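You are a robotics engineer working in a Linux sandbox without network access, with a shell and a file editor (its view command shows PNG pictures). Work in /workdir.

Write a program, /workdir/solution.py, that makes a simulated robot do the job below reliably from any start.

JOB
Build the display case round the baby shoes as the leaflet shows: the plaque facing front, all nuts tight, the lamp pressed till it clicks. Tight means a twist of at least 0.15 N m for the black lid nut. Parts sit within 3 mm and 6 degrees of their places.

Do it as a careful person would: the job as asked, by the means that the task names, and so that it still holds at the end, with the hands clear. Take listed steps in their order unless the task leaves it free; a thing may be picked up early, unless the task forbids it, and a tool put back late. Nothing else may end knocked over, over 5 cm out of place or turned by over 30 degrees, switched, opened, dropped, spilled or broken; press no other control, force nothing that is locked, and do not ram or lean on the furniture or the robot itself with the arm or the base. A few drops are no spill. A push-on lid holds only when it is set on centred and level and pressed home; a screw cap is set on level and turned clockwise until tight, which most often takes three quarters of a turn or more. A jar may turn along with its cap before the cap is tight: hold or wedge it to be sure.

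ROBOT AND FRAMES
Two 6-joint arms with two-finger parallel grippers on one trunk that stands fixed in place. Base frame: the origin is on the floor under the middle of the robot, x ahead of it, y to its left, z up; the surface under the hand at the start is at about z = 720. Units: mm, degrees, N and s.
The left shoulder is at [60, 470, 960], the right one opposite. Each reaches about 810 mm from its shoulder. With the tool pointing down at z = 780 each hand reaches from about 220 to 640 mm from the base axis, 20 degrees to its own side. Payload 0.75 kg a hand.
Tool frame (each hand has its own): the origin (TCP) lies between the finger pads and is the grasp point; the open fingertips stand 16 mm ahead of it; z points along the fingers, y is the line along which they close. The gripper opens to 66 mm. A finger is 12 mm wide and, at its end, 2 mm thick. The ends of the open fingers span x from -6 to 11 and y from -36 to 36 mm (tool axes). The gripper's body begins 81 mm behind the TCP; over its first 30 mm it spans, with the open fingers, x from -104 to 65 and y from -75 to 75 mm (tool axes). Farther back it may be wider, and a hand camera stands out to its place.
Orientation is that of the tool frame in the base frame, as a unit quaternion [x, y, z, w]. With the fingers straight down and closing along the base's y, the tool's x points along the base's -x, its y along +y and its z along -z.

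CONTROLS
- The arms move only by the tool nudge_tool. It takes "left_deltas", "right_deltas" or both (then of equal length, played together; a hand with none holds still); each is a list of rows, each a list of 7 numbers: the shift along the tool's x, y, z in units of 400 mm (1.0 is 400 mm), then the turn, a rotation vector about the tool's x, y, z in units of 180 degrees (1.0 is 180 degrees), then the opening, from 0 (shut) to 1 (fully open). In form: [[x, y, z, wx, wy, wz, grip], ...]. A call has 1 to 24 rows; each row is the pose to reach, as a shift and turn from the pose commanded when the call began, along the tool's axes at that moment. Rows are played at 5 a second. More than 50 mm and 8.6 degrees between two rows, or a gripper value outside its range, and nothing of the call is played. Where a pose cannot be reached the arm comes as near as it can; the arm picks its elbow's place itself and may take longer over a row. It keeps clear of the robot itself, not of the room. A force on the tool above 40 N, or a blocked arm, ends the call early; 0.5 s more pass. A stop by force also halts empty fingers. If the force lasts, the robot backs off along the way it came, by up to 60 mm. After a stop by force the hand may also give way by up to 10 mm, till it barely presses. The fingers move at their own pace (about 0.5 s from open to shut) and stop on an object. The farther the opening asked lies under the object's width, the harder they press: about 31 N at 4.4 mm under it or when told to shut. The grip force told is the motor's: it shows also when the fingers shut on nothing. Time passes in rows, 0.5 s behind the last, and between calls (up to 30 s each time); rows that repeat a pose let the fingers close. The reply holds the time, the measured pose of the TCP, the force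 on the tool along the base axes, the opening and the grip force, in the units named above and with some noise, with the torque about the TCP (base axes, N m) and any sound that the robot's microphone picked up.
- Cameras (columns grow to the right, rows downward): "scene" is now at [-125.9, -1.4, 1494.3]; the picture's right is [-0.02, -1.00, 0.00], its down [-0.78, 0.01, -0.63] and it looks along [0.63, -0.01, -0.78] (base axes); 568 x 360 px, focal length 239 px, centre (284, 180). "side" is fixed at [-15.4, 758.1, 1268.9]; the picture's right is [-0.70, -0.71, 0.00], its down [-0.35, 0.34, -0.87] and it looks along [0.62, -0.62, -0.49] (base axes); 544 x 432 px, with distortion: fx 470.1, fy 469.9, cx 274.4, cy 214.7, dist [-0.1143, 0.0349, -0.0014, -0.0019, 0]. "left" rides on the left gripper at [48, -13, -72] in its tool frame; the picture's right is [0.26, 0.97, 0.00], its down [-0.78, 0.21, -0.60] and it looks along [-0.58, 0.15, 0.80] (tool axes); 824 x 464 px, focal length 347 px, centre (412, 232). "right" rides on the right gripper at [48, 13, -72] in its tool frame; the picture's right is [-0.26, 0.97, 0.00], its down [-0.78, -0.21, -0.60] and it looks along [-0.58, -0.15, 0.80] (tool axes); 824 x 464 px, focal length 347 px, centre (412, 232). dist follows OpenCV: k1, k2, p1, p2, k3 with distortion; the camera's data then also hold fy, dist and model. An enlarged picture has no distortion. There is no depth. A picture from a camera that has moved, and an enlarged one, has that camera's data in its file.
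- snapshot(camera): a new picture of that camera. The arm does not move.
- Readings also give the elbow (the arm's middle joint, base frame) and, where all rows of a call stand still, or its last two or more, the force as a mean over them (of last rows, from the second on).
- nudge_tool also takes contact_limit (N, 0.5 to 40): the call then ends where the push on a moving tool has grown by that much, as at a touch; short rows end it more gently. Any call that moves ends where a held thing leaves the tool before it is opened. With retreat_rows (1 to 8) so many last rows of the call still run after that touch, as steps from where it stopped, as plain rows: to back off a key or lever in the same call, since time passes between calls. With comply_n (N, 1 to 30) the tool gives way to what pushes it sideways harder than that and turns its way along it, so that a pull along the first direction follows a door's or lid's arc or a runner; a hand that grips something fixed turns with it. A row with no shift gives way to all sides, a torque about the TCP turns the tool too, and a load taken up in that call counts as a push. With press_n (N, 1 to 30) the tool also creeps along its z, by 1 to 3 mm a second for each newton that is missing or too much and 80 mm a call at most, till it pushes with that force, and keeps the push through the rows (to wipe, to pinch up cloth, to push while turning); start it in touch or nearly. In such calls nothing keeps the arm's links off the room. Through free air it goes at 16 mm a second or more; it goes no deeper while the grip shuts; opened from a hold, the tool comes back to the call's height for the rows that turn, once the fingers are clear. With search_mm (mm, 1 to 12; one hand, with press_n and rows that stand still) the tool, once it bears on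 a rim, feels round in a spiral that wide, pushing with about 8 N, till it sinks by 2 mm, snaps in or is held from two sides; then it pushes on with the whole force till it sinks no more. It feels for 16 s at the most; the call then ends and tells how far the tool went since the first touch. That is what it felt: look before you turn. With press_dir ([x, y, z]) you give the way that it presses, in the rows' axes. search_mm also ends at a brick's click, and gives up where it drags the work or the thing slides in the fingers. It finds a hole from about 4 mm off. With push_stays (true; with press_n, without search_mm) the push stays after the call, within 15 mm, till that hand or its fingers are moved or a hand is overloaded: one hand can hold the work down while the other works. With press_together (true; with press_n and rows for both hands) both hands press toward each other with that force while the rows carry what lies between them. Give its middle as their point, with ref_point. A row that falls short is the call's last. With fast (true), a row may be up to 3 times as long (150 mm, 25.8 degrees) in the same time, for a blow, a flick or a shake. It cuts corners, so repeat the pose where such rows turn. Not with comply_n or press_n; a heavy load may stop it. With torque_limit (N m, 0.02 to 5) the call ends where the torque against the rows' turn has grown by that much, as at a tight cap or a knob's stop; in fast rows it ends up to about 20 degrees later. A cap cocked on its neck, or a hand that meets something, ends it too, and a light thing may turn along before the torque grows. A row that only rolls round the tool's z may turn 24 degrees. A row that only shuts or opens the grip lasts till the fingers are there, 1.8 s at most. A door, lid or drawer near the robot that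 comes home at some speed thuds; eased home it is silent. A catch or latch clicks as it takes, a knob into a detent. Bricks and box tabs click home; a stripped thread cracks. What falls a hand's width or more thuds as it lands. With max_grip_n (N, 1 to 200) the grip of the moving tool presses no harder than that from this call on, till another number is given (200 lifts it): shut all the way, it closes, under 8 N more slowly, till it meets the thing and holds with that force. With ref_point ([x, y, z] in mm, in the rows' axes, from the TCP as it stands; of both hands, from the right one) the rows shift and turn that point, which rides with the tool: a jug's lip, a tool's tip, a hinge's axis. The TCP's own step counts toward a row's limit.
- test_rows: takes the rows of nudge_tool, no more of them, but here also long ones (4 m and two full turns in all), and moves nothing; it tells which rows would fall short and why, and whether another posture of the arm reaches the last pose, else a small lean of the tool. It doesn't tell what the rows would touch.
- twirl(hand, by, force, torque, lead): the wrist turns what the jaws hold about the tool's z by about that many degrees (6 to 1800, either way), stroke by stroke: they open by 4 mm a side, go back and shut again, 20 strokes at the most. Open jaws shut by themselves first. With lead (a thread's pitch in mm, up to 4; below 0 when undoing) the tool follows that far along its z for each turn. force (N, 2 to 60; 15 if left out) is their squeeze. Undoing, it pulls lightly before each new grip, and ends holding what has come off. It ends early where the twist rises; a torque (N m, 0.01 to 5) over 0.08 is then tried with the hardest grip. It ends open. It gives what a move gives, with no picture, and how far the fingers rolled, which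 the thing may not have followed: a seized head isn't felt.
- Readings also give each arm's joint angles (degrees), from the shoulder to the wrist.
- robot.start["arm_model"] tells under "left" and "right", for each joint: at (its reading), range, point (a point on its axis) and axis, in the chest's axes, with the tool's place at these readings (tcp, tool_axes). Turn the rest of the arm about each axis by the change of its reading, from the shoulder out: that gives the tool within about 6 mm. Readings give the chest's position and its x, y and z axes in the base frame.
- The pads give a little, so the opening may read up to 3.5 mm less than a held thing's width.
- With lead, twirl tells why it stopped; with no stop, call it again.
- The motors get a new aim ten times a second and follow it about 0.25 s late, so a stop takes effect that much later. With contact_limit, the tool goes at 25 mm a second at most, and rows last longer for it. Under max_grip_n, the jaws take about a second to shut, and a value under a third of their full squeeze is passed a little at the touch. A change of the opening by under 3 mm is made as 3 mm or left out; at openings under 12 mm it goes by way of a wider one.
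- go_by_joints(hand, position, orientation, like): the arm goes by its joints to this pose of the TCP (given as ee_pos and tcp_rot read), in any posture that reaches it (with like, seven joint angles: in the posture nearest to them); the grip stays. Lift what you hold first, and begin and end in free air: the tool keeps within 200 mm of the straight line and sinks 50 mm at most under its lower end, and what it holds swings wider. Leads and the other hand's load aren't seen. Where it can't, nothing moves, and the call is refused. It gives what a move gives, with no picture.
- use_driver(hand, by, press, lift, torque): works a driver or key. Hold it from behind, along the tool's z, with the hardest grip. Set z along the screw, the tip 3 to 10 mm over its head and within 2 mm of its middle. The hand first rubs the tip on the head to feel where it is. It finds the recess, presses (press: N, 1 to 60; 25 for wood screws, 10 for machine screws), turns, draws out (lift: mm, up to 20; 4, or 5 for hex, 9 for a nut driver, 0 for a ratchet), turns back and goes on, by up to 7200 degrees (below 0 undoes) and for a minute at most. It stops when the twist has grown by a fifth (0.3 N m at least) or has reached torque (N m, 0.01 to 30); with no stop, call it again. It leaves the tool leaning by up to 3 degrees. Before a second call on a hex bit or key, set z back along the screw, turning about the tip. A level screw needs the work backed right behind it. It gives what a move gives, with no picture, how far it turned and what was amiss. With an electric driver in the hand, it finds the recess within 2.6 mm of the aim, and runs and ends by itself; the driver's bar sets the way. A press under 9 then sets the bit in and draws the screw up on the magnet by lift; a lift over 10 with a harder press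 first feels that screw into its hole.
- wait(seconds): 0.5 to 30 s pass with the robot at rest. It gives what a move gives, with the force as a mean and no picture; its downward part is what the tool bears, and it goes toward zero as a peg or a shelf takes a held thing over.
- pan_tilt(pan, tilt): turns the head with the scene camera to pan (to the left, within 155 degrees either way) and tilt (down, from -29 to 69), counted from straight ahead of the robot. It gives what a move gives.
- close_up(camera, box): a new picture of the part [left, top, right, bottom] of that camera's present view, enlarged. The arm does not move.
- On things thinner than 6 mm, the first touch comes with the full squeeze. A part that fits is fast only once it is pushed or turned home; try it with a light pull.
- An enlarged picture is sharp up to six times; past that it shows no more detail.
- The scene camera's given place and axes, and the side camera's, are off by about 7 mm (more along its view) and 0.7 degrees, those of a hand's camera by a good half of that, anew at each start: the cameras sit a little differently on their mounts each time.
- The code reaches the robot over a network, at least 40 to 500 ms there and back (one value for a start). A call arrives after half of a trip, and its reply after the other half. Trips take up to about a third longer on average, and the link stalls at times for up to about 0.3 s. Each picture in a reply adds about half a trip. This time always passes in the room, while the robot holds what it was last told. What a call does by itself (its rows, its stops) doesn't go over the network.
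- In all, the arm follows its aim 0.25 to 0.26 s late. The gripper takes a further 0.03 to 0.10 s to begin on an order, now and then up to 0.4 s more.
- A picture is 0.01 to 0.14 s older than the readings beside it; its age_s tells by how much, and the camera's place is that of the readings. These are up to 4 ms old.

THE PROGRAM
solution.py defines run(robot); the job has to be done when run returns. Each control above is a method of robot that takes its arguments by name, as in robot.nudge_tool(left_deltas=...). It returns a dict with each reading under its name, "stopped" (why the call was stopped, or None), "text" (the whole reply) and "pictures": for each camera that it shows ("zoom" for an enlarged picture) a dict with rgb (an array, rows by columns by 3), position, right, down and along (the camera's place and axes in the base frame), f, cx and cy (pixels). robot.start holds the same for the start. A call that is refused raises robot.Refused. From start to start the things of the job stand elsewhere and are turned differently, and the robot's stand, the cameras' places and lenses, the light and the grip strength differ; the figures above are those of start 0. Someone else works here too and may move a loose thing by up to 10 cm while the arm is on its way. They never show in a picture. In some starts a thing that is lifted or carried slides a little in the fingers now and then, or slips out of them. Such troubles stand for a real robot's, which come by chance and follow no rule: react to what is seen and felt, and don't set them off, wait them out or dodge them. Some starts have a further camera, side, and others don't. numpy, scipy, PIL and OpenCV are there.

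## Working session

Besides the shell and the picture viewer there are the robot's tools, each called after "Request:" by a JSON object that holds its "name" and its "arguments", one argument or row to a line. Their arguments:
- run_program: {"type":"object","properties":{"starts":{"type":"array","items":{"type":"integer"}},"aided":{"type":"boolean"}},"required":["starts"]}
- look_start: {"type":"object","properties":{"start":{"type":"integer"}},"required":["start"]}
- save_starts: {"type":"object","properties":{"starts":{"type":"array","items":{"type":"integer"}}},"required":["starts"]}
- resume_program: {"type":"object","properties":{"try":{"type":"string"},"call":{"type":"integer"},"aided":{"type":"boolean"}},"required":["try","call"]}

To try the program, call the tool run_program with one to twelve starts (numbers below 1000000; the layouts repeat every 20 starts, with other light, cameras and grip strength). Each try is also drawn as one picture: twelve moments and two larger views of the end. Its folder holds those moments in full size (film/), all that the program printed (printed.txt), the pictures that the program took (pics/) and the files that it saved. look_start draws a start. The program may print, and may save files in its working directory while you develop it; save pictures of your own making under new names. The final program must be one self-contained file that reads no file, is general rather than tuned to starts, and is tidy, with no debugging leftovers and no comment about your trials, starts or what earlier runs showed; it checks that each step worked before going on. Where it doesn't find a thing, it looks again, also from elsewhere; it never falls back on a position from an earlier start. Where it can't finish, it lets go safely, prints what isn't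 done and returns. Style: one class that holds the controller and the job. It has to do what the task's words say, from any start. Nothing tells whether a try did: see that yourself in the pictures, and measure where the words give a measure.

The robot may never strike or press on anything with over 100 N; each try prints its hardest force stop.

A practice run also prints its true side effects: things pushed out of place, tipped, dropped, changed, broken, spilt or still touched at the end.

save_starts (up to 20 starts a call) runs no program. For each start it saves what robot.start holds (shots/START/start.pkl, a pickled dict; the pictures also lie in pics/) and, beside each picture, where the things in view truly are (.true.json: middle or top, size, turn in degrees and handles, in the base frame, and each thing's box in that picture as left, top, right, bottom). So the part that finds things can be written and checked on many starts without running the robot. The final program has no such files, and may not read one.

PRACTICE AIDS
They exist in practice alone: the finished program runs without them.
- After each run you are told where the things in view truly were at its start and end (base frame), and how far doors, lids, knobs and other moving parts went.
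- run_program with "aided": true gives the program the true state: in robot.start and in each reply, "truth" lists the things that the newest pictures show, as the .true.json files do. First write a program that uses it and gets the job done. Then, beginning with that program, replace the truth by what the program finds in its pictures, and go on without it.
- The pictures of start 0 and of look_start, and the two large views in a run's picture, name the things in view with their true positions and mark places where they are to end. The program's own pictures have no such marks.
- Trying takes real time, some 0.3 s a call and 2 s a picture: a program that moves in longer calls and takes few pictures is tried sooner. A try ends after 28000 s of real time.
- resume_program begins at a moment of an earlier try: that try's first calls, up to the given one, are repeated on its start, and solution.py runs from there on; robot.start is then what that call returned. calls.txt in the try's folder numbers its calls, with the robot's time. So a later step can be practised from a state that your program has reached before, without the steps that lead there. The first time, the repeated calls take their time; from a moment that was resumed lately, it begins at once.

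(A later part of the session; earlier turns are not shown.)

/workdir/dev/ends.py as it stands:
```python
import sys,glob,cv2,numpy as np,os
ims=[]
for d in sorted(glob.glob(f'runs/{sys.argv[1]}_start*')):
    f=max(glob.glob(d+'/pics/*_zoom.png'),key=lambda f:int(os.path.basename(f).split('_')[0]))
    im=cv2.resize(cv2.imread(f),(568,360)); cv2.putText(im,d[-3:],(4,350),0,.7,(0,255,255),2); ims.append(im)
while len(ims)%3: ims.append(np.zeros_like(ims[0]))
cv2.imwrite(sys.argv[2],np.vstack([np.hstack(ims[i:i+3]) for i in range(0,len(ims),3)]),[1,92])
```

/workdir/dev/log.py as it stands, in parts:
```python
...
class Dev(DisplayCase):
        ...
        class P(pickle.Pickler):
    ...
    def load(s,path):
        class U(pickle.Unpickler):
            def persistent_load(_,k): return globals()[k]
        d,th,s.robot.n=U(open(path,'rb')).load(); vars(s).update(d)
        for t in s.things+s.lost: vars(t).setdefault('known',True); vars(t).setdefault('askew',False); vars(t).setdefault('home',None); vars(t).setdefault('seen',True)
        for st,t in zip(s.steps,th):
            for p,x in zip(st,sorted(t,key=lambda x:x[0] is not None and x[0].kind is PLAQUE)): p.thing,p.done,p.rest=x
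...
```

```bash
cd /workdir && ls runs/031_start361/pics | tail -30; ls runs/031_start361/ov | tail -12; cat src/f_filter.py
```

```text
931_right.json
931_right.png
933_right.json
933_right.png
941_right.json
941_right.png
946_right.json
946_right.png
951_right.json
951_right.png
957_right.json
957_right.png
962_right.json
962_right.png
967_right.json
967_right.png
973_right.json
973_right.png
978_right.json
978_right.png
983_right.json
983_right.png
988_zoom.json
988_zoom.png
989_right.json
989_right.png
992_right.json
992_right.png
994_right.json
994_right.png
1170.jpg
1175.jpg
1180.jpg
1185.jpg
1190.jpg
1195.jpg
1200.jpg
1201.jpg
1203.jpg
1212.jpg
1220.jpg
1228.jpg


# ---------------------------------------------------------------- the robot at work

class DisplayCase:
    """The controller and the job."""

    def __init__(self, robot):
        self.robot = robot
        self.nodes, self.doubt = [], np.zeros((0, 0))
        self.things, self.lost, self.stands, self.mirages = [], [], [], []
        self.base, self.mat, self.head, self.area, self.intent = node(None, shift(), kind=BASE, seen=False), None, None, None, None
        self.clicks = 0
        self.arms = [self.new_arm('left', 1), self.new_arm('right', -1)]
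        self.steps = leaflet_steps()

    def new_arm(self, name, side):
        arm = Record(name=name, side=side, shoulder=np.array([60.0, 470.0 * side, 960.0]), seats=[], joints=None, held=None,
                     command=None, in_step=False, opening=OPEN, trim=np.zeros((2, 6)), parked=False, watched=[], shunned=[])
        for link, errors in zip([frame(arm.shoulder)] + LINKS[1:], SEAT_ERRORS):
            arm.seats.append(self.admit(node(arm.seats[-1] if arm.seats else None, link), errors))
        arm.tool = self.admit(node(arm.seats[-1], shift()), POSTURE_ERROR)
        arm.grip = self.admit(node(arm.tool, frame(PAD)), np.zeros(6))
        self.take_readings(arm, self.robot.start)
        view = as_view(self.robot.start['pictures'][name])
        mount = inverse(forward(arm.shoulder, arm.joints)) @ view.pose
        arm.camera = self.admit(node(arm.tool, mount, name=name, lens=view), [3, 3, 4, 0.4, 0.4, 0.4])
        return arm

    # ------------------------------------------------------------ the filter

    def admit(self, item, errors):
        """Takes a node into the filter, or starts it anew, with these standard errors."""
        if item.slot is None:
            item.slot = slice(len(self.doubt), len(self.doubt) + 6)
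            self.nodes.append(item)
            self.doubt = np.pad(self.doubt, (0, 6))
        self.doubt[item.slot] = self.doubt[:, item.slot] = 0
        self.loosen(item, errors)
        return item

    def loosen(self, item, errors):
        self.doubt[item.slot, item.slot] += np.diag(np.square(errors))

    def slopes(self, camera, thing):
        """How the thing's pose, as the camera sees it, follows the errors of all nodes."""
        slopes, to_thing = np.zeros((6, len(self.doubt))), inverse(where(thing))
        for sign, end in ((1, thing), (-1, camera)):
            for item, pose in chain(end):
                if item.slot is not None:
                    slopes[:, item.slot] += sign * carried_over(to_thing @ pose)
        return slopes

    def sight(self, view, thing, model=None):
        """Fits a thing to a picture, starting from what the filter expects."""
        sort, to_camera = thing.kind, inverse(where(view.camera))
        start, slopes = to_camera @ where(thing), self.slopes(view.camera, thing)
        ray = inverse(start)[:3, 3]
        edge_on = model is None and sort.pane and abs(unit(ray)[1]) < 0.3
        model = sort.profile if edge_on else sort.model if model is None else model
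        roughness = 0.35 / np.ptp(model[:, :3], axis=0).max()
        blind = np.array([edge_on, False, edge_on, False, edge_on, sort.period == 0])
        slopes[blind] = 0
        prior = slopes @ self.doubt @ slopes.T + np.diag(np.where(blind, 1.0, [0.15] * 3 + [roughness / DEG] * 3)) ** 2
        prior[:3, :3] += np.outer(ray, ray) * roughness ** 2
        solids = np.vstack([self.obstacles(thing, opaque=True)]
                           + [self.arm_solids(arm, arm.camera is not view.camera) for arm in self.arms if thing.parent is not arm.tool])
        fit = fit_edges(view, model, start, prior, apply(to_camera, solids), sort.faint)
        fit.slopes, fit.prior, fit.good = slopes, prior, fit.match > (0.5 if edge_on else sort.good) and fit.support > 8
        return fit

    def gain(self, fit):
        return self.doubt @ fit.slopes.T @ np.linalg.inv(fit.prior)

    def believe(self, fit):
        gain = self.gain(fit)
        change = gain @ fit.step
        self.doubt += np.diag((0.03 * change) ** 2) - gain @ (fit.prior - fit.doubt) @ gain.T
        self.doubt = (self.doubt + self.doubt.T) / 2
        for item in self.nodes:
            item.pose = nudged(item.pose, change[item.slot])

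    def observe(self, view, thing, loose=None, errors=None, model=None):
        """Corrects the filter by a thing in a picture; tells whether it was there.

        The node loose may have shifted by about errors, which is believed only where it fits the picture clearly better.
        """
        fit = self.sight(view, thing, model)
        if loose is not None and fit.match < 0.8:
            before = self.doubt.copy()
            self.loosen(loose, errors)
            other = self.sight(view, thing, model)
            if other.good and other.match > fit.match + 0.12 and other.support > fit.support + 2:
                fit = other
            else:
                self.doubt = before
        if fit.good:
            self.believe(fit)
        return fit.good

    # ------------------------------------------------------------ what stands in the room

    def obstacles(self, without=None, opaque=False):
        """The solids of all things but one; with opaque only those that can hide something."""
        solids = [NOTHING]
        for thing in self.things:
            if thing is not without and not (opaque and (thing.kind.clear or thing is self.mat)):
                solids.append(apply(where(thing), thing.kind.solids))
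        if not opaque:
            solids += self.stands + [TABLE_TOP, TRUNK, apply(where(self.mat), LEAFLET)]
        return np.vstack(solids)

    def arm_solids(self, arm, whole):
        solids = apply(where(arm.tool), hand_solids(arm.gap, -arm.side))
        forearm = apply(where(arm.seats[2]), block((70, 70, FOREARM + 60), low=-30))
        return np.vstack([solids, forearm]) if whole else solids[:4]

    def snapshot(self, camera, box=None):
        reply = self.robot.snapshot(camera=camera.name) if box is None else self.robot.close_up(camera=camera.name, box=box)
        view = as_view(reply['pictures'][camera.name if box is None else 'zoom'])
        view.camera = camera
        return view

    def close_up(self, camera, *things):
        """A camera's enlarged picture of these things."""
        corners = np.vstack([apply(where(thing), thing.kind.solids) for thing in things]).reshape(-1, 3)
        pixels = project(camera.lens, apply(inverse(where(camera)), corners))
        size = np.array(camera.lens.image.shape[1::-1], float)
        tile = size * np.clip(np.max((np.ptp(pixels, axis=0) + 8) / size), 1 / 6, 1)
        corner = np.clip((pixels.min(0) + pixels.max(0) - tile) / 2, 0, size - tile)
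        return self.snapshot(camera, np.r_[corner, corner + tile].tolist())

    def turn_head(self, pan):
        self.robot.pan_tilt(pan=pan, tilt=52)
        head = node(None, shift(), name='scene')
        head.lens = self.snapshot(head)
        head.pose = head.lens.pose
        self.head = self.admit(head, [7, 7, 10, 0.7, 0.7, 0.7])

    def overview(self):
        """A fine picture of the whole table from the head, with the arms out of the way."""
        for arm in self.arms:
            self.park(arm)
        whole = self.snapshot(self.head)
        size = np.array(whole.image.shape[1::-1], float)
        tile = size * whole.f / 1000
        corners = np.clip(pixels_of(whole, [[215, 640, TABLE], [215, -640, TABLE], [720, 0, TABLE + 90]]), 1, size - 1)
        low, high = corners.min(0), corners.max(0)
        starts = [np.linspace(low[k], high[k] - tile[k], int(np.ceil((high[k] - low[k]) / tile[k]))) for k in (0, 1)]
        view = mosaic(whole, [self.snapshot(self.head, np.r_[corner, corner + tile].tolist()) for corner in itertools.product(*starts)])
        view.camera = self.head
        return view

    def placed(self, sort=None):
        return [spot for step in self.steps for spot in step if spot.thing is not None and (sort is None or spot.kind is sort)]

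    def base_model(self):
        filled = {tuple(spot.seats[0, :2, 3]) for spot in self.placed()}
        return np.vstack(BASE.body + [rows for middle, rows in BASE.hollows.items() if middle not in filled])

    def see_case(self, view):
        """Corrects the filter by the base and its posts; the head, which sees all of it, tells whether it has been pushed."""
        if view.camera is self.head:
            self.base.seen = self.observe(view, self.base, self.base, [4, 4, 0, 0, 0, 2], self.base_model())
            return self.base.seen
        return any([self.observe(view, self.base, model=self.base_model())] + [self.observe(view, spot.thing) for spot in self.placed(POST)])

    def check(self, view, things):
        """Corrects the filter by a picture; tells for each thing whether it was there.

        A held thing may have slid in the fingers, but the head is too far away to tell that of a small one.
        """
        self.see_case(view)
        grips = {id(arm.held): arm.grip for arm in self.arms if arm.held and not (view.camera is self.head and arm.held.kind.tumbles)}
        return np.array([self.observe(view, thing, grips[id(thing)], [3.5, 0, 3.5, 0, 7, 0]) if id(thing) in grips
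                         else self.observe(view, thing, thing if thing.parent is None else None, [4, 4, 2.5, 2, 2, 6])
                         for thing in things], bool)

    def look(self, arm, *things):
        return self.check(self.snapshot(arm.camera), things)

    def study(self, arm, *things):
        """Looks at things on or over the base with the watching hand, the head and the working hand."""
        seen = [self.check(self.close_up(other.camera, *other.watched), things) for other in self.arms if other.watched]
        return np.any(seen + [self.check(self.close_up(self.head, self.base, *things), things), self.look(arm, *things)], 0)

    def picture_of(self, points, sides):
        """A picture of these points from the hand that can see them best from one of these sides, or None."""
        stand = self.vantage(self.arms, points, sides)
        if stand is None:
            return None
        self.make_way(stand.arm)
        stand.arm.opening = OPEN
        self.travel(stand.arm, stand.pose)
        return self.snapshot(stand.arm.camera)

    def still_there(self, thing):
        """Looks at a thing once more: with the head while the arms are out of the way, and then with a hand from the side."""
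        for arm in self.arms:
            self.park(arm)
        if self.check(self.close_up(self.head, self.base, thing), [thing])[0]:
            return True
        at = where(thing)
        view = self.picture_of(apply(at, thing.kind.solids[0]), [Z + at[:3, 1], Z - at[:3, 1]])
        return view is not None and self.check(view, [thing])[0]

    # ------------------------------------------------------------ finding things

    def standing(self):
        solids = [apply(where(thing), thing.kind.solids) for thing in self.things if thing is not self.mat]
        return np.vstack(solids + [apply(where(self.mat), LEAFLET)])

    def margins(self, point):
        """How far a point lies inside the mat, along the mat's two axes."""
        return MAT_SIZE / 2 - np.abs(apply(inverse(where(self.mat)), point)[:2])

    def stances(self, sort, pose, eye, leans):
        """How a thing may truly rest that looks from the eye as if it had this pose: on the mat, beside it or aslant."""
        middle, own, floor, mat = apply(pose, Z * sort.height / 2), pose[:3, :3], lowest(sort, pose), where(self.mat)
        margins = self.margins(middle)
        floors = [level for level, possible in ((floor, margins.min() > -8), (floor - MAT_HEIGHT, margins.min() < -4)) if possible]
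        turns = range(0, 180, 12) if sort is LID else [0] if np.abs(own[2]).max() > 0.99 else []
        flat = [(spin(Z, turn) @ pose, level) for level in floors for turn in turns]
        aslant = [(spin(axis, lean) @ pose, floors[-1]) for axis in own.T if abs(axis[2]) < 0.1 for lean in leans]
        if sort.tumbles and -sort.width - 6 < margins.min() < 10:
            across = mat[:3, margins.argmin()]
            rim_axis = np.cross(Z, across) * np.sign((middle - mat[:3, 3]) @ across)
            aslant += [(spin(rim_axis, lean) @ upright, TABLE) for lean in (20, 38) for upright in (pose, mat)]
        for ways, errors in ((flat, ([[5, 5, 0.4], [0.3, 0.3, 4]] @ np.abs(own)).ravel()), (aslant, [4, 4, 2, 7, 7, 7])):
            for turned, level in ways:
                turned = frame(middle, turned[:3, :3]) @ shift(z=-sort.height / 2)
                slide = (middle - eye) * (level - lowest(sort, turned)) / (middle - eye)[2]
                yield Record(pose=frame(slide) @ turned, errors=errors, aslant=ways is aslant)

    def candidates(self, view, sort, area, count, fallen):
        """Lists of stances in which things of a kind may rest; the likelier lists come first."""
        base = where(self.base)
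        floors = [(area, TABLE + MAT_HEIGHT + sort.raised, self.standing())]
        top = np.array([np.maximum(area[0], base[:2, 3] - [80, 115]), np.minimum(area[1], base[:2, 3] + [80, 115])])
        if (sort.tumbles or fallen) and np.all(top[1] - top[0] > 20):
            floors.append((top, base[2, 3] + ROOF * len(self.placed(LID)), NOTHING))
        for (area, level, taken), tip in itertools.product(floors, (0,) + sort.topples * fallen):
            side = spin(X, -tip) @ shift(z=-sort.height / 2)
            side[2, 3] -= lowest(sort, side)
            mark = moved(sort.model if fallen and sort is PLAQUE else sort.mark, side)
            period = 180 if sort is PLAQUE else 360 if tip else 0 if sort is LID else sort.period
            stride = min(15.0, 2.4 * sort.grain / np.ptp(mark[:, :2], axis=0).max() / DEG)
            square, every = (np.arange(0, max(period, 1), step) + yaw_of(base) for step in (90, stride))
            for yaws in [every] if fallen or len(every) < 8 else [square, every]:
                poses = likely_poses(view, mark, sort.grain, area, level, yaws, count, taken)
                yield [stance for rank, pose in enumerate(poses) for stance in
                       self.stances(sort, pose @ side, view.pose[:3, 3], range(-22, 23, 11) if fallen and rank < 4 else [])]

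    def can_rest(self, sort, pose, aslant, eye):
        """Whether a thing has room at this pose; if it is aslant, it also has to lean on something and to be in plain view."""
        solids, standing = apply(pose, sort.solids), self.standing()
        if not aslant:
            return clearance(solids, standing) > -1
        on_rim = -sort.width < self.margins(solids[0].mean(0)).min() < sort.width / 2
        leans = on_rim or clearance(solids, np.vstack([standing, *self.stands])) < 3.5
        return leans and clearance(solids, standing) > -7 and not hidden(solids[:1].mean(1) - eye, self.obstacles(opaque=True) - eye)[0]

    def doubted(self, thing, pose):
        """Whether a thing has been looked for in vain at about this place."""
        return any(sort is thing.kind and np.linalg.norm(pose[:3, 3] - point) < 12 for sort, point in self.mirages)

    def find(self, view, sort, area):
        """Looks in a picture for the lost things of a kind; in an unlikely place one has to show plainly."""
        missing = [thing for thing in self.lost if thing.kind is sort]
        fallen = any(thing.known for thing in missing)
        view.pose, models = where(view.camera), [sort.portrait] + [sort.model] * (fallen and sort is PLAQUE)

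        def fitted(pose, stance):
            thing = missing[0]
            thing.pose = pose
            if sort is PLAQUE and not brassy(view, pose) or clearance(apply(pose, sort.solids), self.standing()) < -10:
                return None
            fit = max((self.sight(view, self.admit(thing, stance.errors), model) for model in models), key=lambda fit: fit.match)
            fit.found, fit.stance = nudged(pose, self.gain(fit)[thing.slot] @ fit.step), stance
            far = all(other.known and np.linalg.norm(fit.found[:2, 3] - other.last) > 170 for other in missing)
            unlikely = far or self.doubted(thing, fit.found) or sort.pane and thing.home is not None
            fit.worth = fit.match - 0.07 * stance.aslant
            shows = fit.worth > (0.82 if unlikely else sort.sure) and fit.support > 12
            return fit if shows and self.can_rest(sort, fit.found, stance.aslant, view.pose[:3, 3]) else None

        batches = self.candidates(view, sort, area, 2 * len(missing) + (4 if sort.width > 30 else 10), fallen)
        for stances in [sum(batches, [])] if fallen else batches:
            for first in sorted((fit for stance in stances if (fit := fitted(stance.pose, stance))), key=lambda fit: -fit.worth):
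                flip = true_way_round(view, where(view.camera) @ first.pose) if sort is PLAQUE else shift()
                if fit := fitted(first.found @ flip, first.stance):
                    self.believe(fit)
                    self.enter(missing.pop(0))
                    self.note('found', sort.name, self.on_base(self.things[-1])[:3, 3], where(self.things[-1])[:3, 2], where(self.things[-1])[:3, 1], view.camera.name, fit.match, fit.support, fit.stance.aslant)
                    if not missing:
                        return

    def enter(self, thing):
        """Counts a found thing among the known ones."""
        self.lost = [other for other in self.lost if other is not thing]
        self.things.append(thing)
        self.stands.append(NOTHING if thing.known else apply(where(thing), thing.kind.stand_solids))
        thing.known = True

    def find_lost(self, view, area):
        for sort, _ in KIT:
            if any(thing.kind is sort for thing in self.lost):
                self.find(view, sort, area)

    def lose(self, thing):
        """Strikes a thing from the known ones, so that it is searched for."""
        thing.parent, thing.pose = None, where(thing)
        thing.last, thing.sought = thing.pose[:2, 3], False
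        self.things = [other for other in self.things if other is not thing]
        self.lost.append(thing)

    def give_up_on(self, thing):
        """Loses a thing and doubts the place where it seemed to be."""
        self.mirages.append((thing.kind, where(thing)[:3, 3]))
        self.lose(thing)

    def look_in_rack(self, pane):
        """Looks for a fallen pane in its rack, along which it may have slid; if it does not show, the fingers may still tell."""
        pane.pose = pane.home
        self.enter(self.admit(pane, [12, 0.5, 0.3, 0.3, 0.3, 0.5]))
        if not self.still_there(pane) and self.doubted(pane, pane.home):
            self.lose(pane)

    def search(self):
        """Looks for the lost things with the head, and then with the hands, outwards from where they were last."""
        for thing in list(self.lost):
            if thing.kind.pane and thing.home is not None:
                self.look_in_rack(thing)
        view = self.overview()
        self.see_case(view)
        self.find_lost(view, self.area)
        low, high = self.area
        points = [np.array([x, y]) for x in np.linspace(low[0] + 70, high[0] - 70, 3) for y in np.linspace(low[1] + 70, high[1] - 70, 7)]
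        while self.lost and points:
            points.sort(key=lambda point: min(np.linalg.norm(point - thing.last) for thing in self.lost))
            point = points.pop(0)
            view = self.picture_of(np.c_[point + rectangle(120, 120), np.full(4, TABLE + 20)], [Z])
            if view is not None:
                self.see_case(view)
                self.find_lost(view, [np.maximum(point - 100, low), np.minimum(point + 100, high)])
        for thing in self.lost:
            thing.sought, self.mirages = True, []

    def find_base(self, view, yaws):
        """Looks all over the table for the base with what stands on it; tells whether it is there."""
        parts = [moved(spot.kind.mark, spot.seats[0]) for sort in (POST, LID, NUT) for spot in self.placed(sort)]
        last, model, fits = self.base.pose, np.vstack([self.base_model()] + parts), []
        view.pose = where(view.camera)
        for pose in likely_poses(view, model, BASE.grain, [(250, -350), (700, 350)], TABLE + MAT_HEIGHT + BASE_HEIGHT, yaws, 3):
            self.base.pose = pose
            fits.append((self.sight(view, self.admit(self.base, [8, 8, 0.1, 0.03, 0.03, 4]), model), pose))
        fit, pose = max(fits, key=lambda entry: entry[0].match)
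        self.base.pose = pose if fit.good else last
        if fit.good:
            self.believe(fit)
        return fit.good

    def regain_base(self):
        """Looks for the base where it was, and failing that elsewhere; tells whether it is found."""
        return (self.see_case(self.close_up(self.head, self.base))
                or self.find_base(self.overview(), yaw_of(where(self.base)) + np.arange(-60, 61, 6)))

    def survey(self):
        """Finds the base, the mat and the parts that the head can see."""
        for pan in (0, 10, -10):
            self.turn_head(pan)
            view = self.overview()
            if self.find_base(view, np.arange(0, 360, 6)):
                break
        else:
            raise RuntimeError('the base is not in sight')
        self.things.append(self.base)
        self.mat = self.admit(node(None, where(self.base) @ shift(33.5, 0, -BASE_HEIGHT), kind=MAT), [6, 6, 0.1, 0.03, 0.03, 1])
        self.observe(view, self.mat)
        self.things.append(self.mat)
        corners = apply(where(self.mat), MAT.solids[0])[:, :2]
        self.area = np.array([np.maximum(corners.min(0) - [45, 110], [195, -680]), corners.max(0) + [40, 110]])
        for sort, count in KIT:
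            for _ in range(count):
                self.lose(node(None, shift(self.area[0, 0]), kind=sort, known=False, home=None))
        self.find_lost(view, self.area)
```

```bash
cd /workdir && ls runs/031_start361/pics | sort -n | tail -24 | grep png; python3 - <<'E'
import cv2,glob,numpy as np,os
fs=sorted(glob.glob('runs/031_start361/pics/*.png'),key=lambda f:int(os.path.basename(f).split('_')[0]))
z=[f for f in fs if 'zoom' in f][-8:]
print(z)
ims=[cv2.imread(f) for f in z]
print([i.shape for i in ims])
ims=[cv2.resize(i,(568,360)) for i in ims]
cv2.imwrite('/tmp/a.jpg',np.vstack([np.hstack(ims[k:k+2]) for k in range(0,8,2)]))
E
```

```text
1283_zoom.png
1284_zoom.png
1285_zoom.png
1286_zoom.png
1287_zoom.png
1288_scene.png
1289_zoom.png
1290_zoom.png
1291_zoom.png
1292_zoom.png
1293_zoom.png
1294_zoom.png
['runs/031_start361/pics/1286_zoom.png', 'runs/031_start361/pics/1287_zoom.png', 'runs/031_start361/pics/1289_zoom.png', 'runs/031_start361/pics/1290_zoom.png', 'runs/031_start361/pics/1291_zoom.png', 'runs/031_start361/pics/1292_zoom.png', 'runs/031_start361/pics/1293_zoom.png', 'runs/031_start361/pics/1294_zoom.png']
[(360, 568, 3), (360, 568, 3), (360, 568, 3), (360, 568, 3), (360, 568, 3), (360, 568, 3), (360, 568, 3), (360, 568, 3)]
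```

View /tmp/a.jpg

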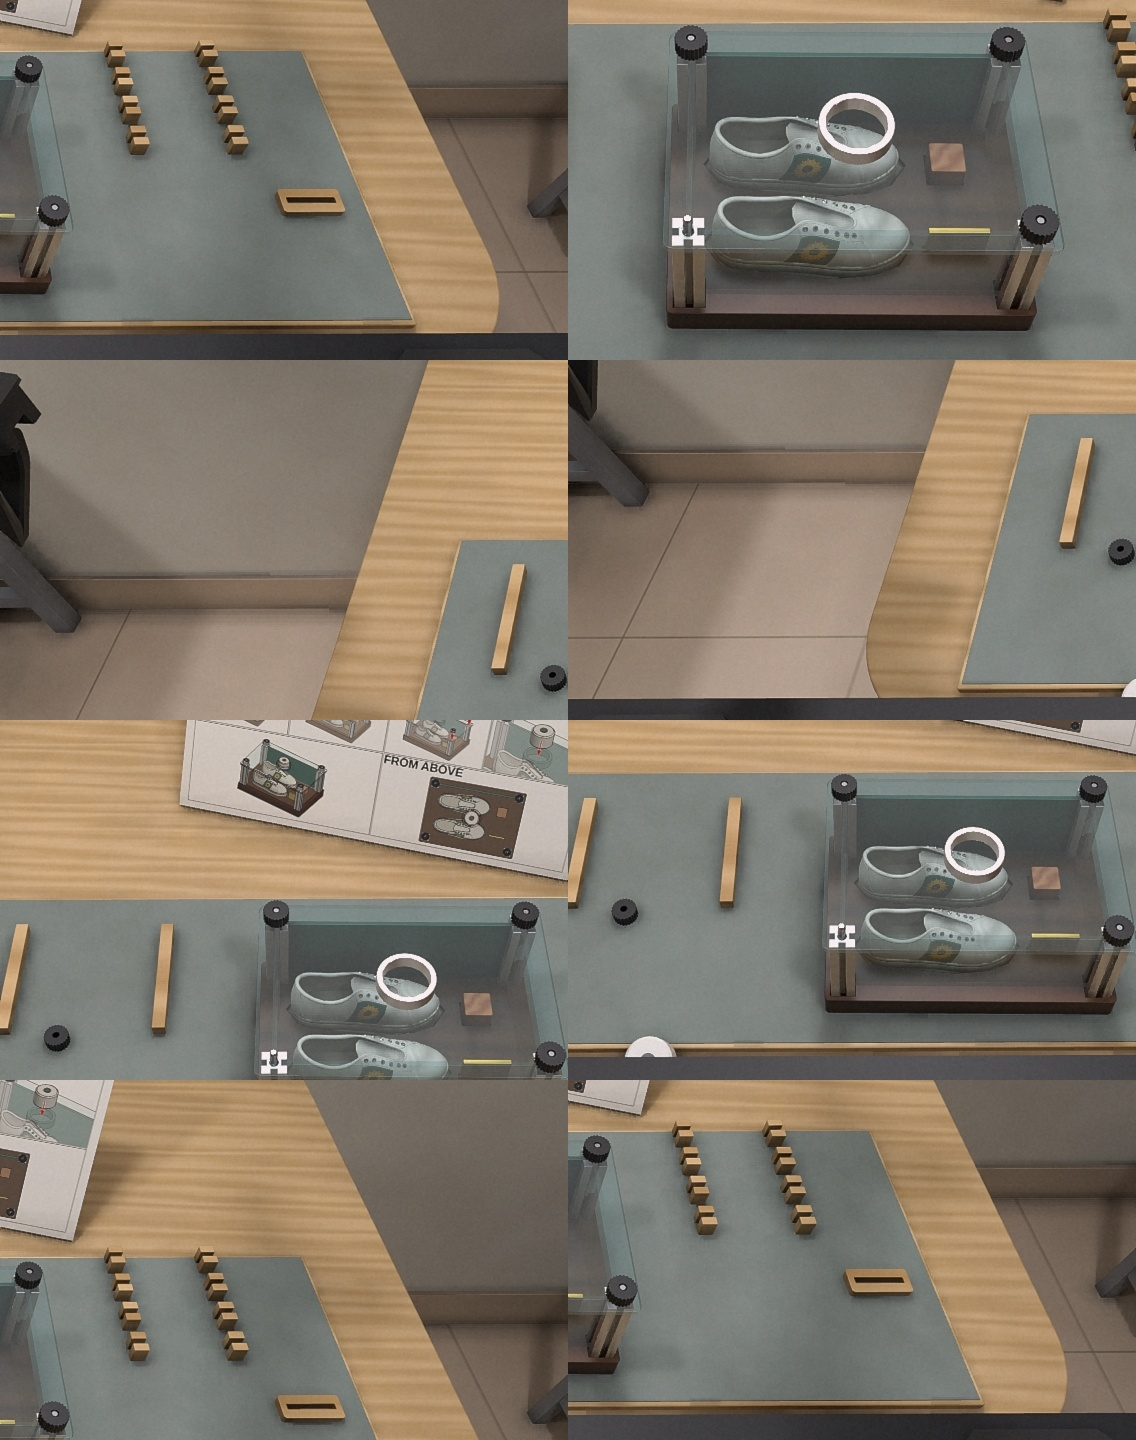

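```bash
cd /workdir && cat runs/031_start361/pics/1291_zoom.json; echo; python3 - <<'E'
import cv2,json,numpy as np
def back(j,u,v,z):
    c=json.load(open(j)); p=np.array(c['position']); r,d,a=(np.array(c[k]) for k in('right','down','along'))
    ray=a+r*(u-c['cx'])/c['f']+d*(v-c['cy'])/c['f']; return p+ray*(z-p[2])/ray[2]
for n in (1290,1292):
    f=f'runs/031_start361/pics/{n}_zoom'
    im=cv2.imread(f+'.png').astype(int)
    m=((im[...,2]-im[...,0])>50)&(im[...,2]>170)
    k,lab,st,_=cv2.connectedComponentsWithStats(m.astype(np.uint8))
    for i in range(1,k):
        x,y,w,h,a=st[i]
        if 80<h<130 and w<40:
            vs,us=np.nonzero(lab==i); P=np.array([back(f+'.json',u,v,742) for u,v in zip(us,vs)])
            print(n,st[i],P.min(0).round(1),P.max(0).round(1),P.mean(0).round(1))
    if n==1292: print('nut',back(f+'.json',625-568,908-720,741))
E
```

```text
{"position": [-126.9, -0.2, 1493.0], "right": [-0.0017, -1.0, 0.0], "down": [-0.7886, 0.0013, -0.615], "along": [0.615, -0.001, -0.7886], "f": 999.8, "cx": 288.0, "cy": 236.4, "age_s": 0.025}
1290 [ 492   78   32  104 1265] [378.2 252.6 742. ] [499.1 264.6 742. ] [436.2 258.6 742. ]
1292 [   0   78   28  104 1197] [378.1 252.6 742. ] [499.  264.7 742. ] [439.  258.3 742. ]
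1292 [ 152   78   21  103 1240] [378.9 111.1 742. ] [498.7 122.9 742. ] [436.7 116.9 742. ]
nut [371.13840006 206.55731882 741.        ]
```

```bash
cd /workdir && python3 dev/ends.py 031 /tmp/e.jpg
```

```text
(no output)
```

View /tmp/e.jpg

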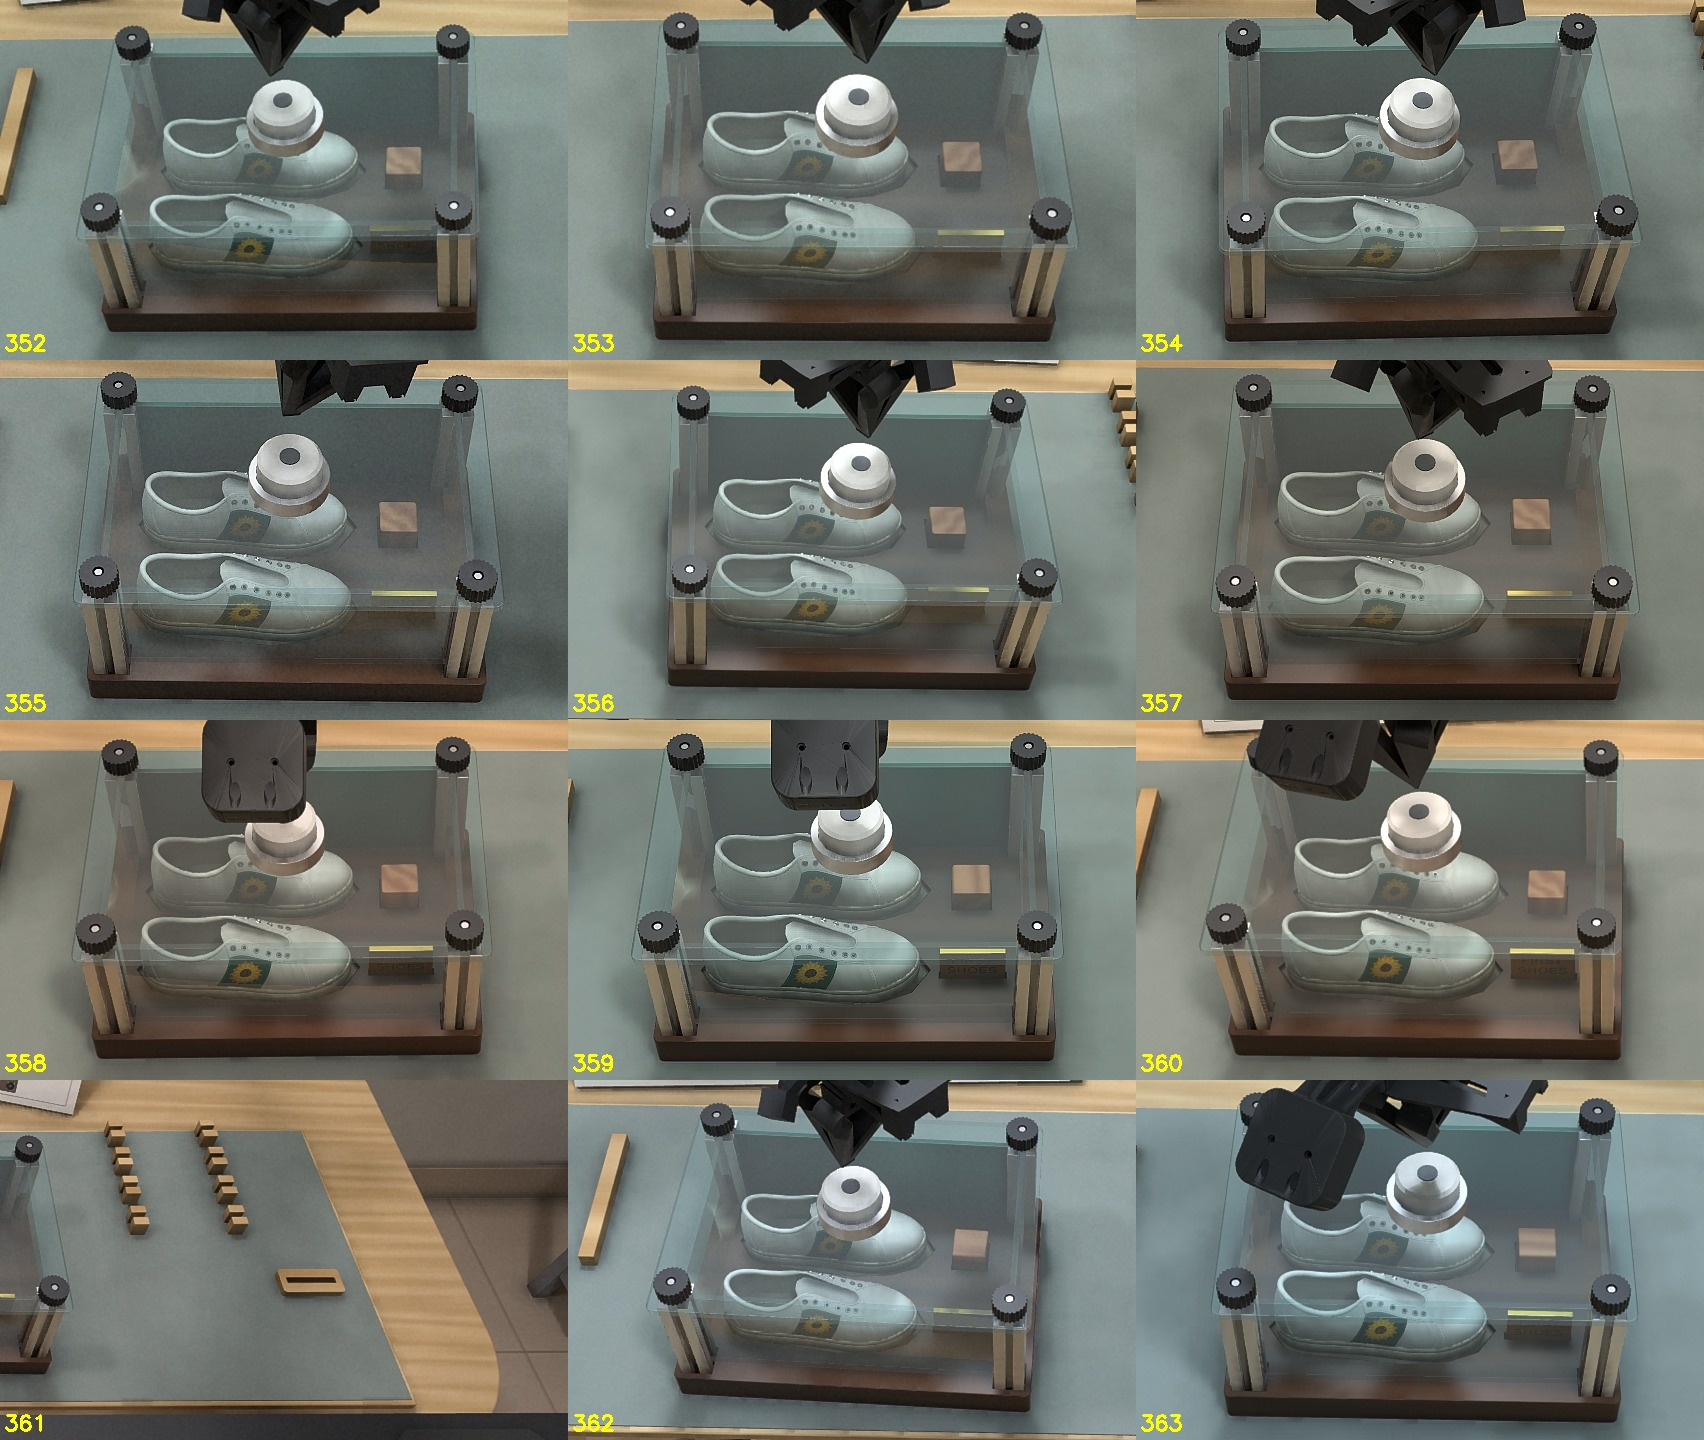

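```bash
cd /workdir && ls shots | sort -n | tr '\n' ' '; python3 - <<'E'
import json,glob
for s in range(20):
    for f in sorted(glob.glob(f'shots/{s}/pics/*.true.json')):
        d=json.load(open(f)); d=d if isinstance(d,list) else d.get('things',d)
        c=[t for t in d if 'cube' in t.get('name','')]
        if c: print(s,{k:v for k,v in c[0].items() if k not in('box',)}); break
E
grep -nE "cube" runs/031_start362/log.txt | head -20; cat dev/end027.txt | head -5; cat dev/tol.py
```

```text
0 1 2 3 4 5 6 7 8 9 10 11 12 13 14 15 16 17 18 19 0 {'name': 'cedar cube', 'centre': [548.0, -289.0, 742.0], 'size': [24.0, 24.0, 24.0], 'yaw': 58.0, 'tilt': 0, 'foot_top_z': [730.0, 754.0]}
1 {'name': 'cedar cube', 'centre': [312.0, -487.0, 742.0], 'size': [24.0, 24.0, 24.0], 'yaw': -80.0, 'tilt': 0, 'foot_top_z': [730.0, 754.0]}
2 {'name': 'cedar cube', 'centre': [512.0, -348.0, 732.0], 'size': [24.0, 24.0, 24.0], 'yaw': -161.0, 'tilt': 90, 'foot_top_z': [720.0, 744.0]}
3 {'name': 'cedar cube', 'centre': [510.0, -446.0, 732.0], 'size': [24.0, 24.0, 24.0], 'yaw': 17.0, 'tilt': 90, 'foot_top_z': [720.0, 744.0]}
4 {'name': 'cedar cube', 'centre': [345.0, -338.0, 742.0], 'size': [24.0, 24.0, 24.0], 'yaw': 73.0, 'tilt': 0, 'foot_top_z': [730.0, 754.0]}
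5 {'name': 'cedar cube', 'centre': [453.0, -402.0, 742.0], 'size': [24.0, 24.0, 24.0], 'yaw': 21.0, 'tilt': 0, 'foot_top_z': [730.0, 754.0]}
6 {'name': 'cedar cube', 'centre': [577.0, -454.0, 742.0], 'size': [24.0, 24.0, 24.0], 'yaw': -31.0, 'tilt': 0, 'foot_top_z': [730.0, 754.0]}
7 {'name': 'cedar cube', 'centre': [290.0, -386.0, 736.0], 'size': [24.0, 24.0, 24.0], 'yaw': 158.0, 'tilt': 37, 'foot_top_z': [719.0, 753.0]}
8 {'name': 'cedar cube', 'centre': [365.0, -439.0, 732.0], 'size': [24.0, 24.0, 24.0], 'yaw': -27.0, 'tilt': 90, 'foot_top_z': [720.0, 744.0]}
9 {'name': 'cedar cube', 'centre': [448.0, -407.0, 742.0], 'size': [24.0, 24.0, 24.0], 'yaw': -135.0, 'tilt': 0, 'foot_top_z': [730.0, 754.0]}
10 {'name': 'cedar cube', 'centre': [464.0, -97.0, 742.0], 'size': [24.0, 24.0, 24.0], 'yaw': -174.0, 'tilt': 0, 'foot_top_z': [730.0, 754.0]}
11 {'name': 'cedar cube', 'centre': [421.0, -451.0, 732.0], 'size': [24.0, 24.0, 24.0], 'yaw': 123.0, 'tilt': 90, 'foot_top_z': [720.0, 744.0]}
12 {'name': 'cedar cube', 'centre': [407.0, -296.0, 742.0], 'size': [24.0, 24.0, 24.0], 'yaw': 34.0, 'tilt': 0, 'foot_top_z': [730.0, 754.0]}
13 {'name': 'cedar cube', 'centre': [313.0, -444.0, 742.0], 'size': [24.0, 24.0, 24.0], 'yaw': 100.0, 'tilt': 0, 'foot_top_z': [730.0, 754.0]}
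14 {'name': 'cedar cube', 'centre': [361.0, -462.0, 742.0], 'size': [24.0, 24.0, 24.0], 'yaw': 31.0, 'tilt': 0, 'foot_top_z': [730.0, 754.0]}
15 {'name': 'cedar cube', 'centre': [365.0, -339.0, 742.0], 'size': [24.0, 24.0, 24.0], 'yaw': 3.0, 'tilt': 0, 'foot_top_z': [730.0, 754.0]}
16 {'name': 'cedar cube', 'centre': [329.0, -506.0, 742.0], 'size': [24.0, 24.0, 24.0], 'yaw': 45.0, 'tilt': 0, 'foot_top_z': [730.0, 754.0]}
17 {'name': 'cedar cube', 'centre': [468.0, -130.0, 742.0], 'size': [24.0, 24.0, 24.0], 'yaw': -86.0, 'tilt': 0, 'foot_top_z': [730.0, 754.0]}
18 {'name': 'cedar cube', 'centre': [510.0, -334.0, 742.0], 'size': [24.0, 24.0, 24.0], 'yaw': 21.0, 'tilt': 0, 'foot_top_z': [730.0, 754.0]}
19 {'name': 'cedar cube', 'centre': [296.0, -295.0, 732.0], 'size': [24.0, 24.0, 24.0], 'yaw': 68.0, 'tilt': 90, 'foot_top_z': [720.0, 744.0]}
19:[11 t5] found cube [ 114.4 -447.4  -32. ] [-0.  0.  1.] [-1.   0.3 -0. ] scene 0.73 30.76 False
78:[82 t128] PLAN cube [ 28. -71.  -8.] right tilt -20.0 hold [ 0.   0.  18.9] cost 3.04  
79:[84 t134]      see right cube ok m0.88 n90 [-3.5 -0.  -0.5  0.2 -0.3  1.4] sd [0.1 0.1 0.4 0.3 0.3 0.3]
80:[86 t136]      see right cube ok m0.85 n88 [-0.1 -0.8 -0.4  0.5 -0.5  0.1] sd [0.1 0.3 0.2 0.7 0.2 0.2]
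82:[91 t141]      see right cube ok m0.76 n75 [-0.4 -0.6 -1.2 -1.6  0.1  0.5] sd [0.1 0.4 0.2 1.  0.3 0.2]
85:[95 t150]      see right cube ok m0.84 n77 [-0.1  0.1 -0.2  0.4  0.2  0.2] sd [0.1 0.3 0.2 0.8 0.3 0.2]
88:[98 t153]      see right cube ok m0.83 n78 [-0.1 -0.1 -0.1 -0.2  0.4  0.1] sd [0.1 0.3 0.2 0.7 0.3 0.2]
94:[108 t163]      see right cube ok m0.89 n72 [ 0.1  0.7  0.8 -0.2  0.5 -0.6] sd [0.4 0.4 0.3 1.1 1.  0.2]
340 468 123 772 -91 530 121 772 -92 523 25 756 0 460 27 760 0 571 199 0 0 424 -6 0 0 564 -11 0 0 431 203 0 0
341 317 -72 773 -91 380 -75 772 -91 376 -171 756 0 312 -171 760 0 280 5 0 0 278 -205 0 0 419 4 0 0 417 -206 0 0
342 365 128 772 -90 428 128 772 -90 425 31 756 0 362 30 760 0 468 -3 0 0 467 206 0 0 328 -4 0 0 327 206 0 0
343 481 27 772 -91 417 28 772 -90 475 -71 756 0 409 -70 760 0 520 104 0 0 376 -104 0 0 379 106 0 0 516 -106 0 0
344 366 79 772 -90 431 78 772 -90 425 -19 756 0 362 -19 760 0 467 -54 0 0 468 156 0 0 328 157 0 0 327 -54 0 0
"""rows: start; shoes x2 (x y z turn); cube; plaque; posts x4"""
import numpy as np,sys
def go(name,v):
    v=np.array(v,float).reshape(-1,4); posts=v[4:8,:2]; c=posts.mean(0); d=posts-c
    ref=np.sign(d)*[70,105]; yaw=np.arctan2(np.sum(ref[:,0]*d[:,1]-ref[:,1]*d[:,0]),np.sum(ref*d))
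    R=np.array([[np.cos(yaw),np.sin(yaw)],[-np.sin(yaw),np.cos(yaw)]]); out=[]
    for p,place in zip(v[:4],[None,None,(28,-71,756),(-36,-71,760)]):
        r=R@(p[:2]-c)
        if place is None: place=(32*np.sign(r[0]),26,772.2)
        e=np.r_[r,p[2]]-place; out.append('(%4.1f %4.1f %4.1f |%3.1f)'%(*e,np.linalg.norm(e)))
    print(name,'yaw %4.1f'%np.degrees(yaw),*out)
for l in open(sys.argv[1]):
    t=l.split(); go(t[0],t[1:])
```

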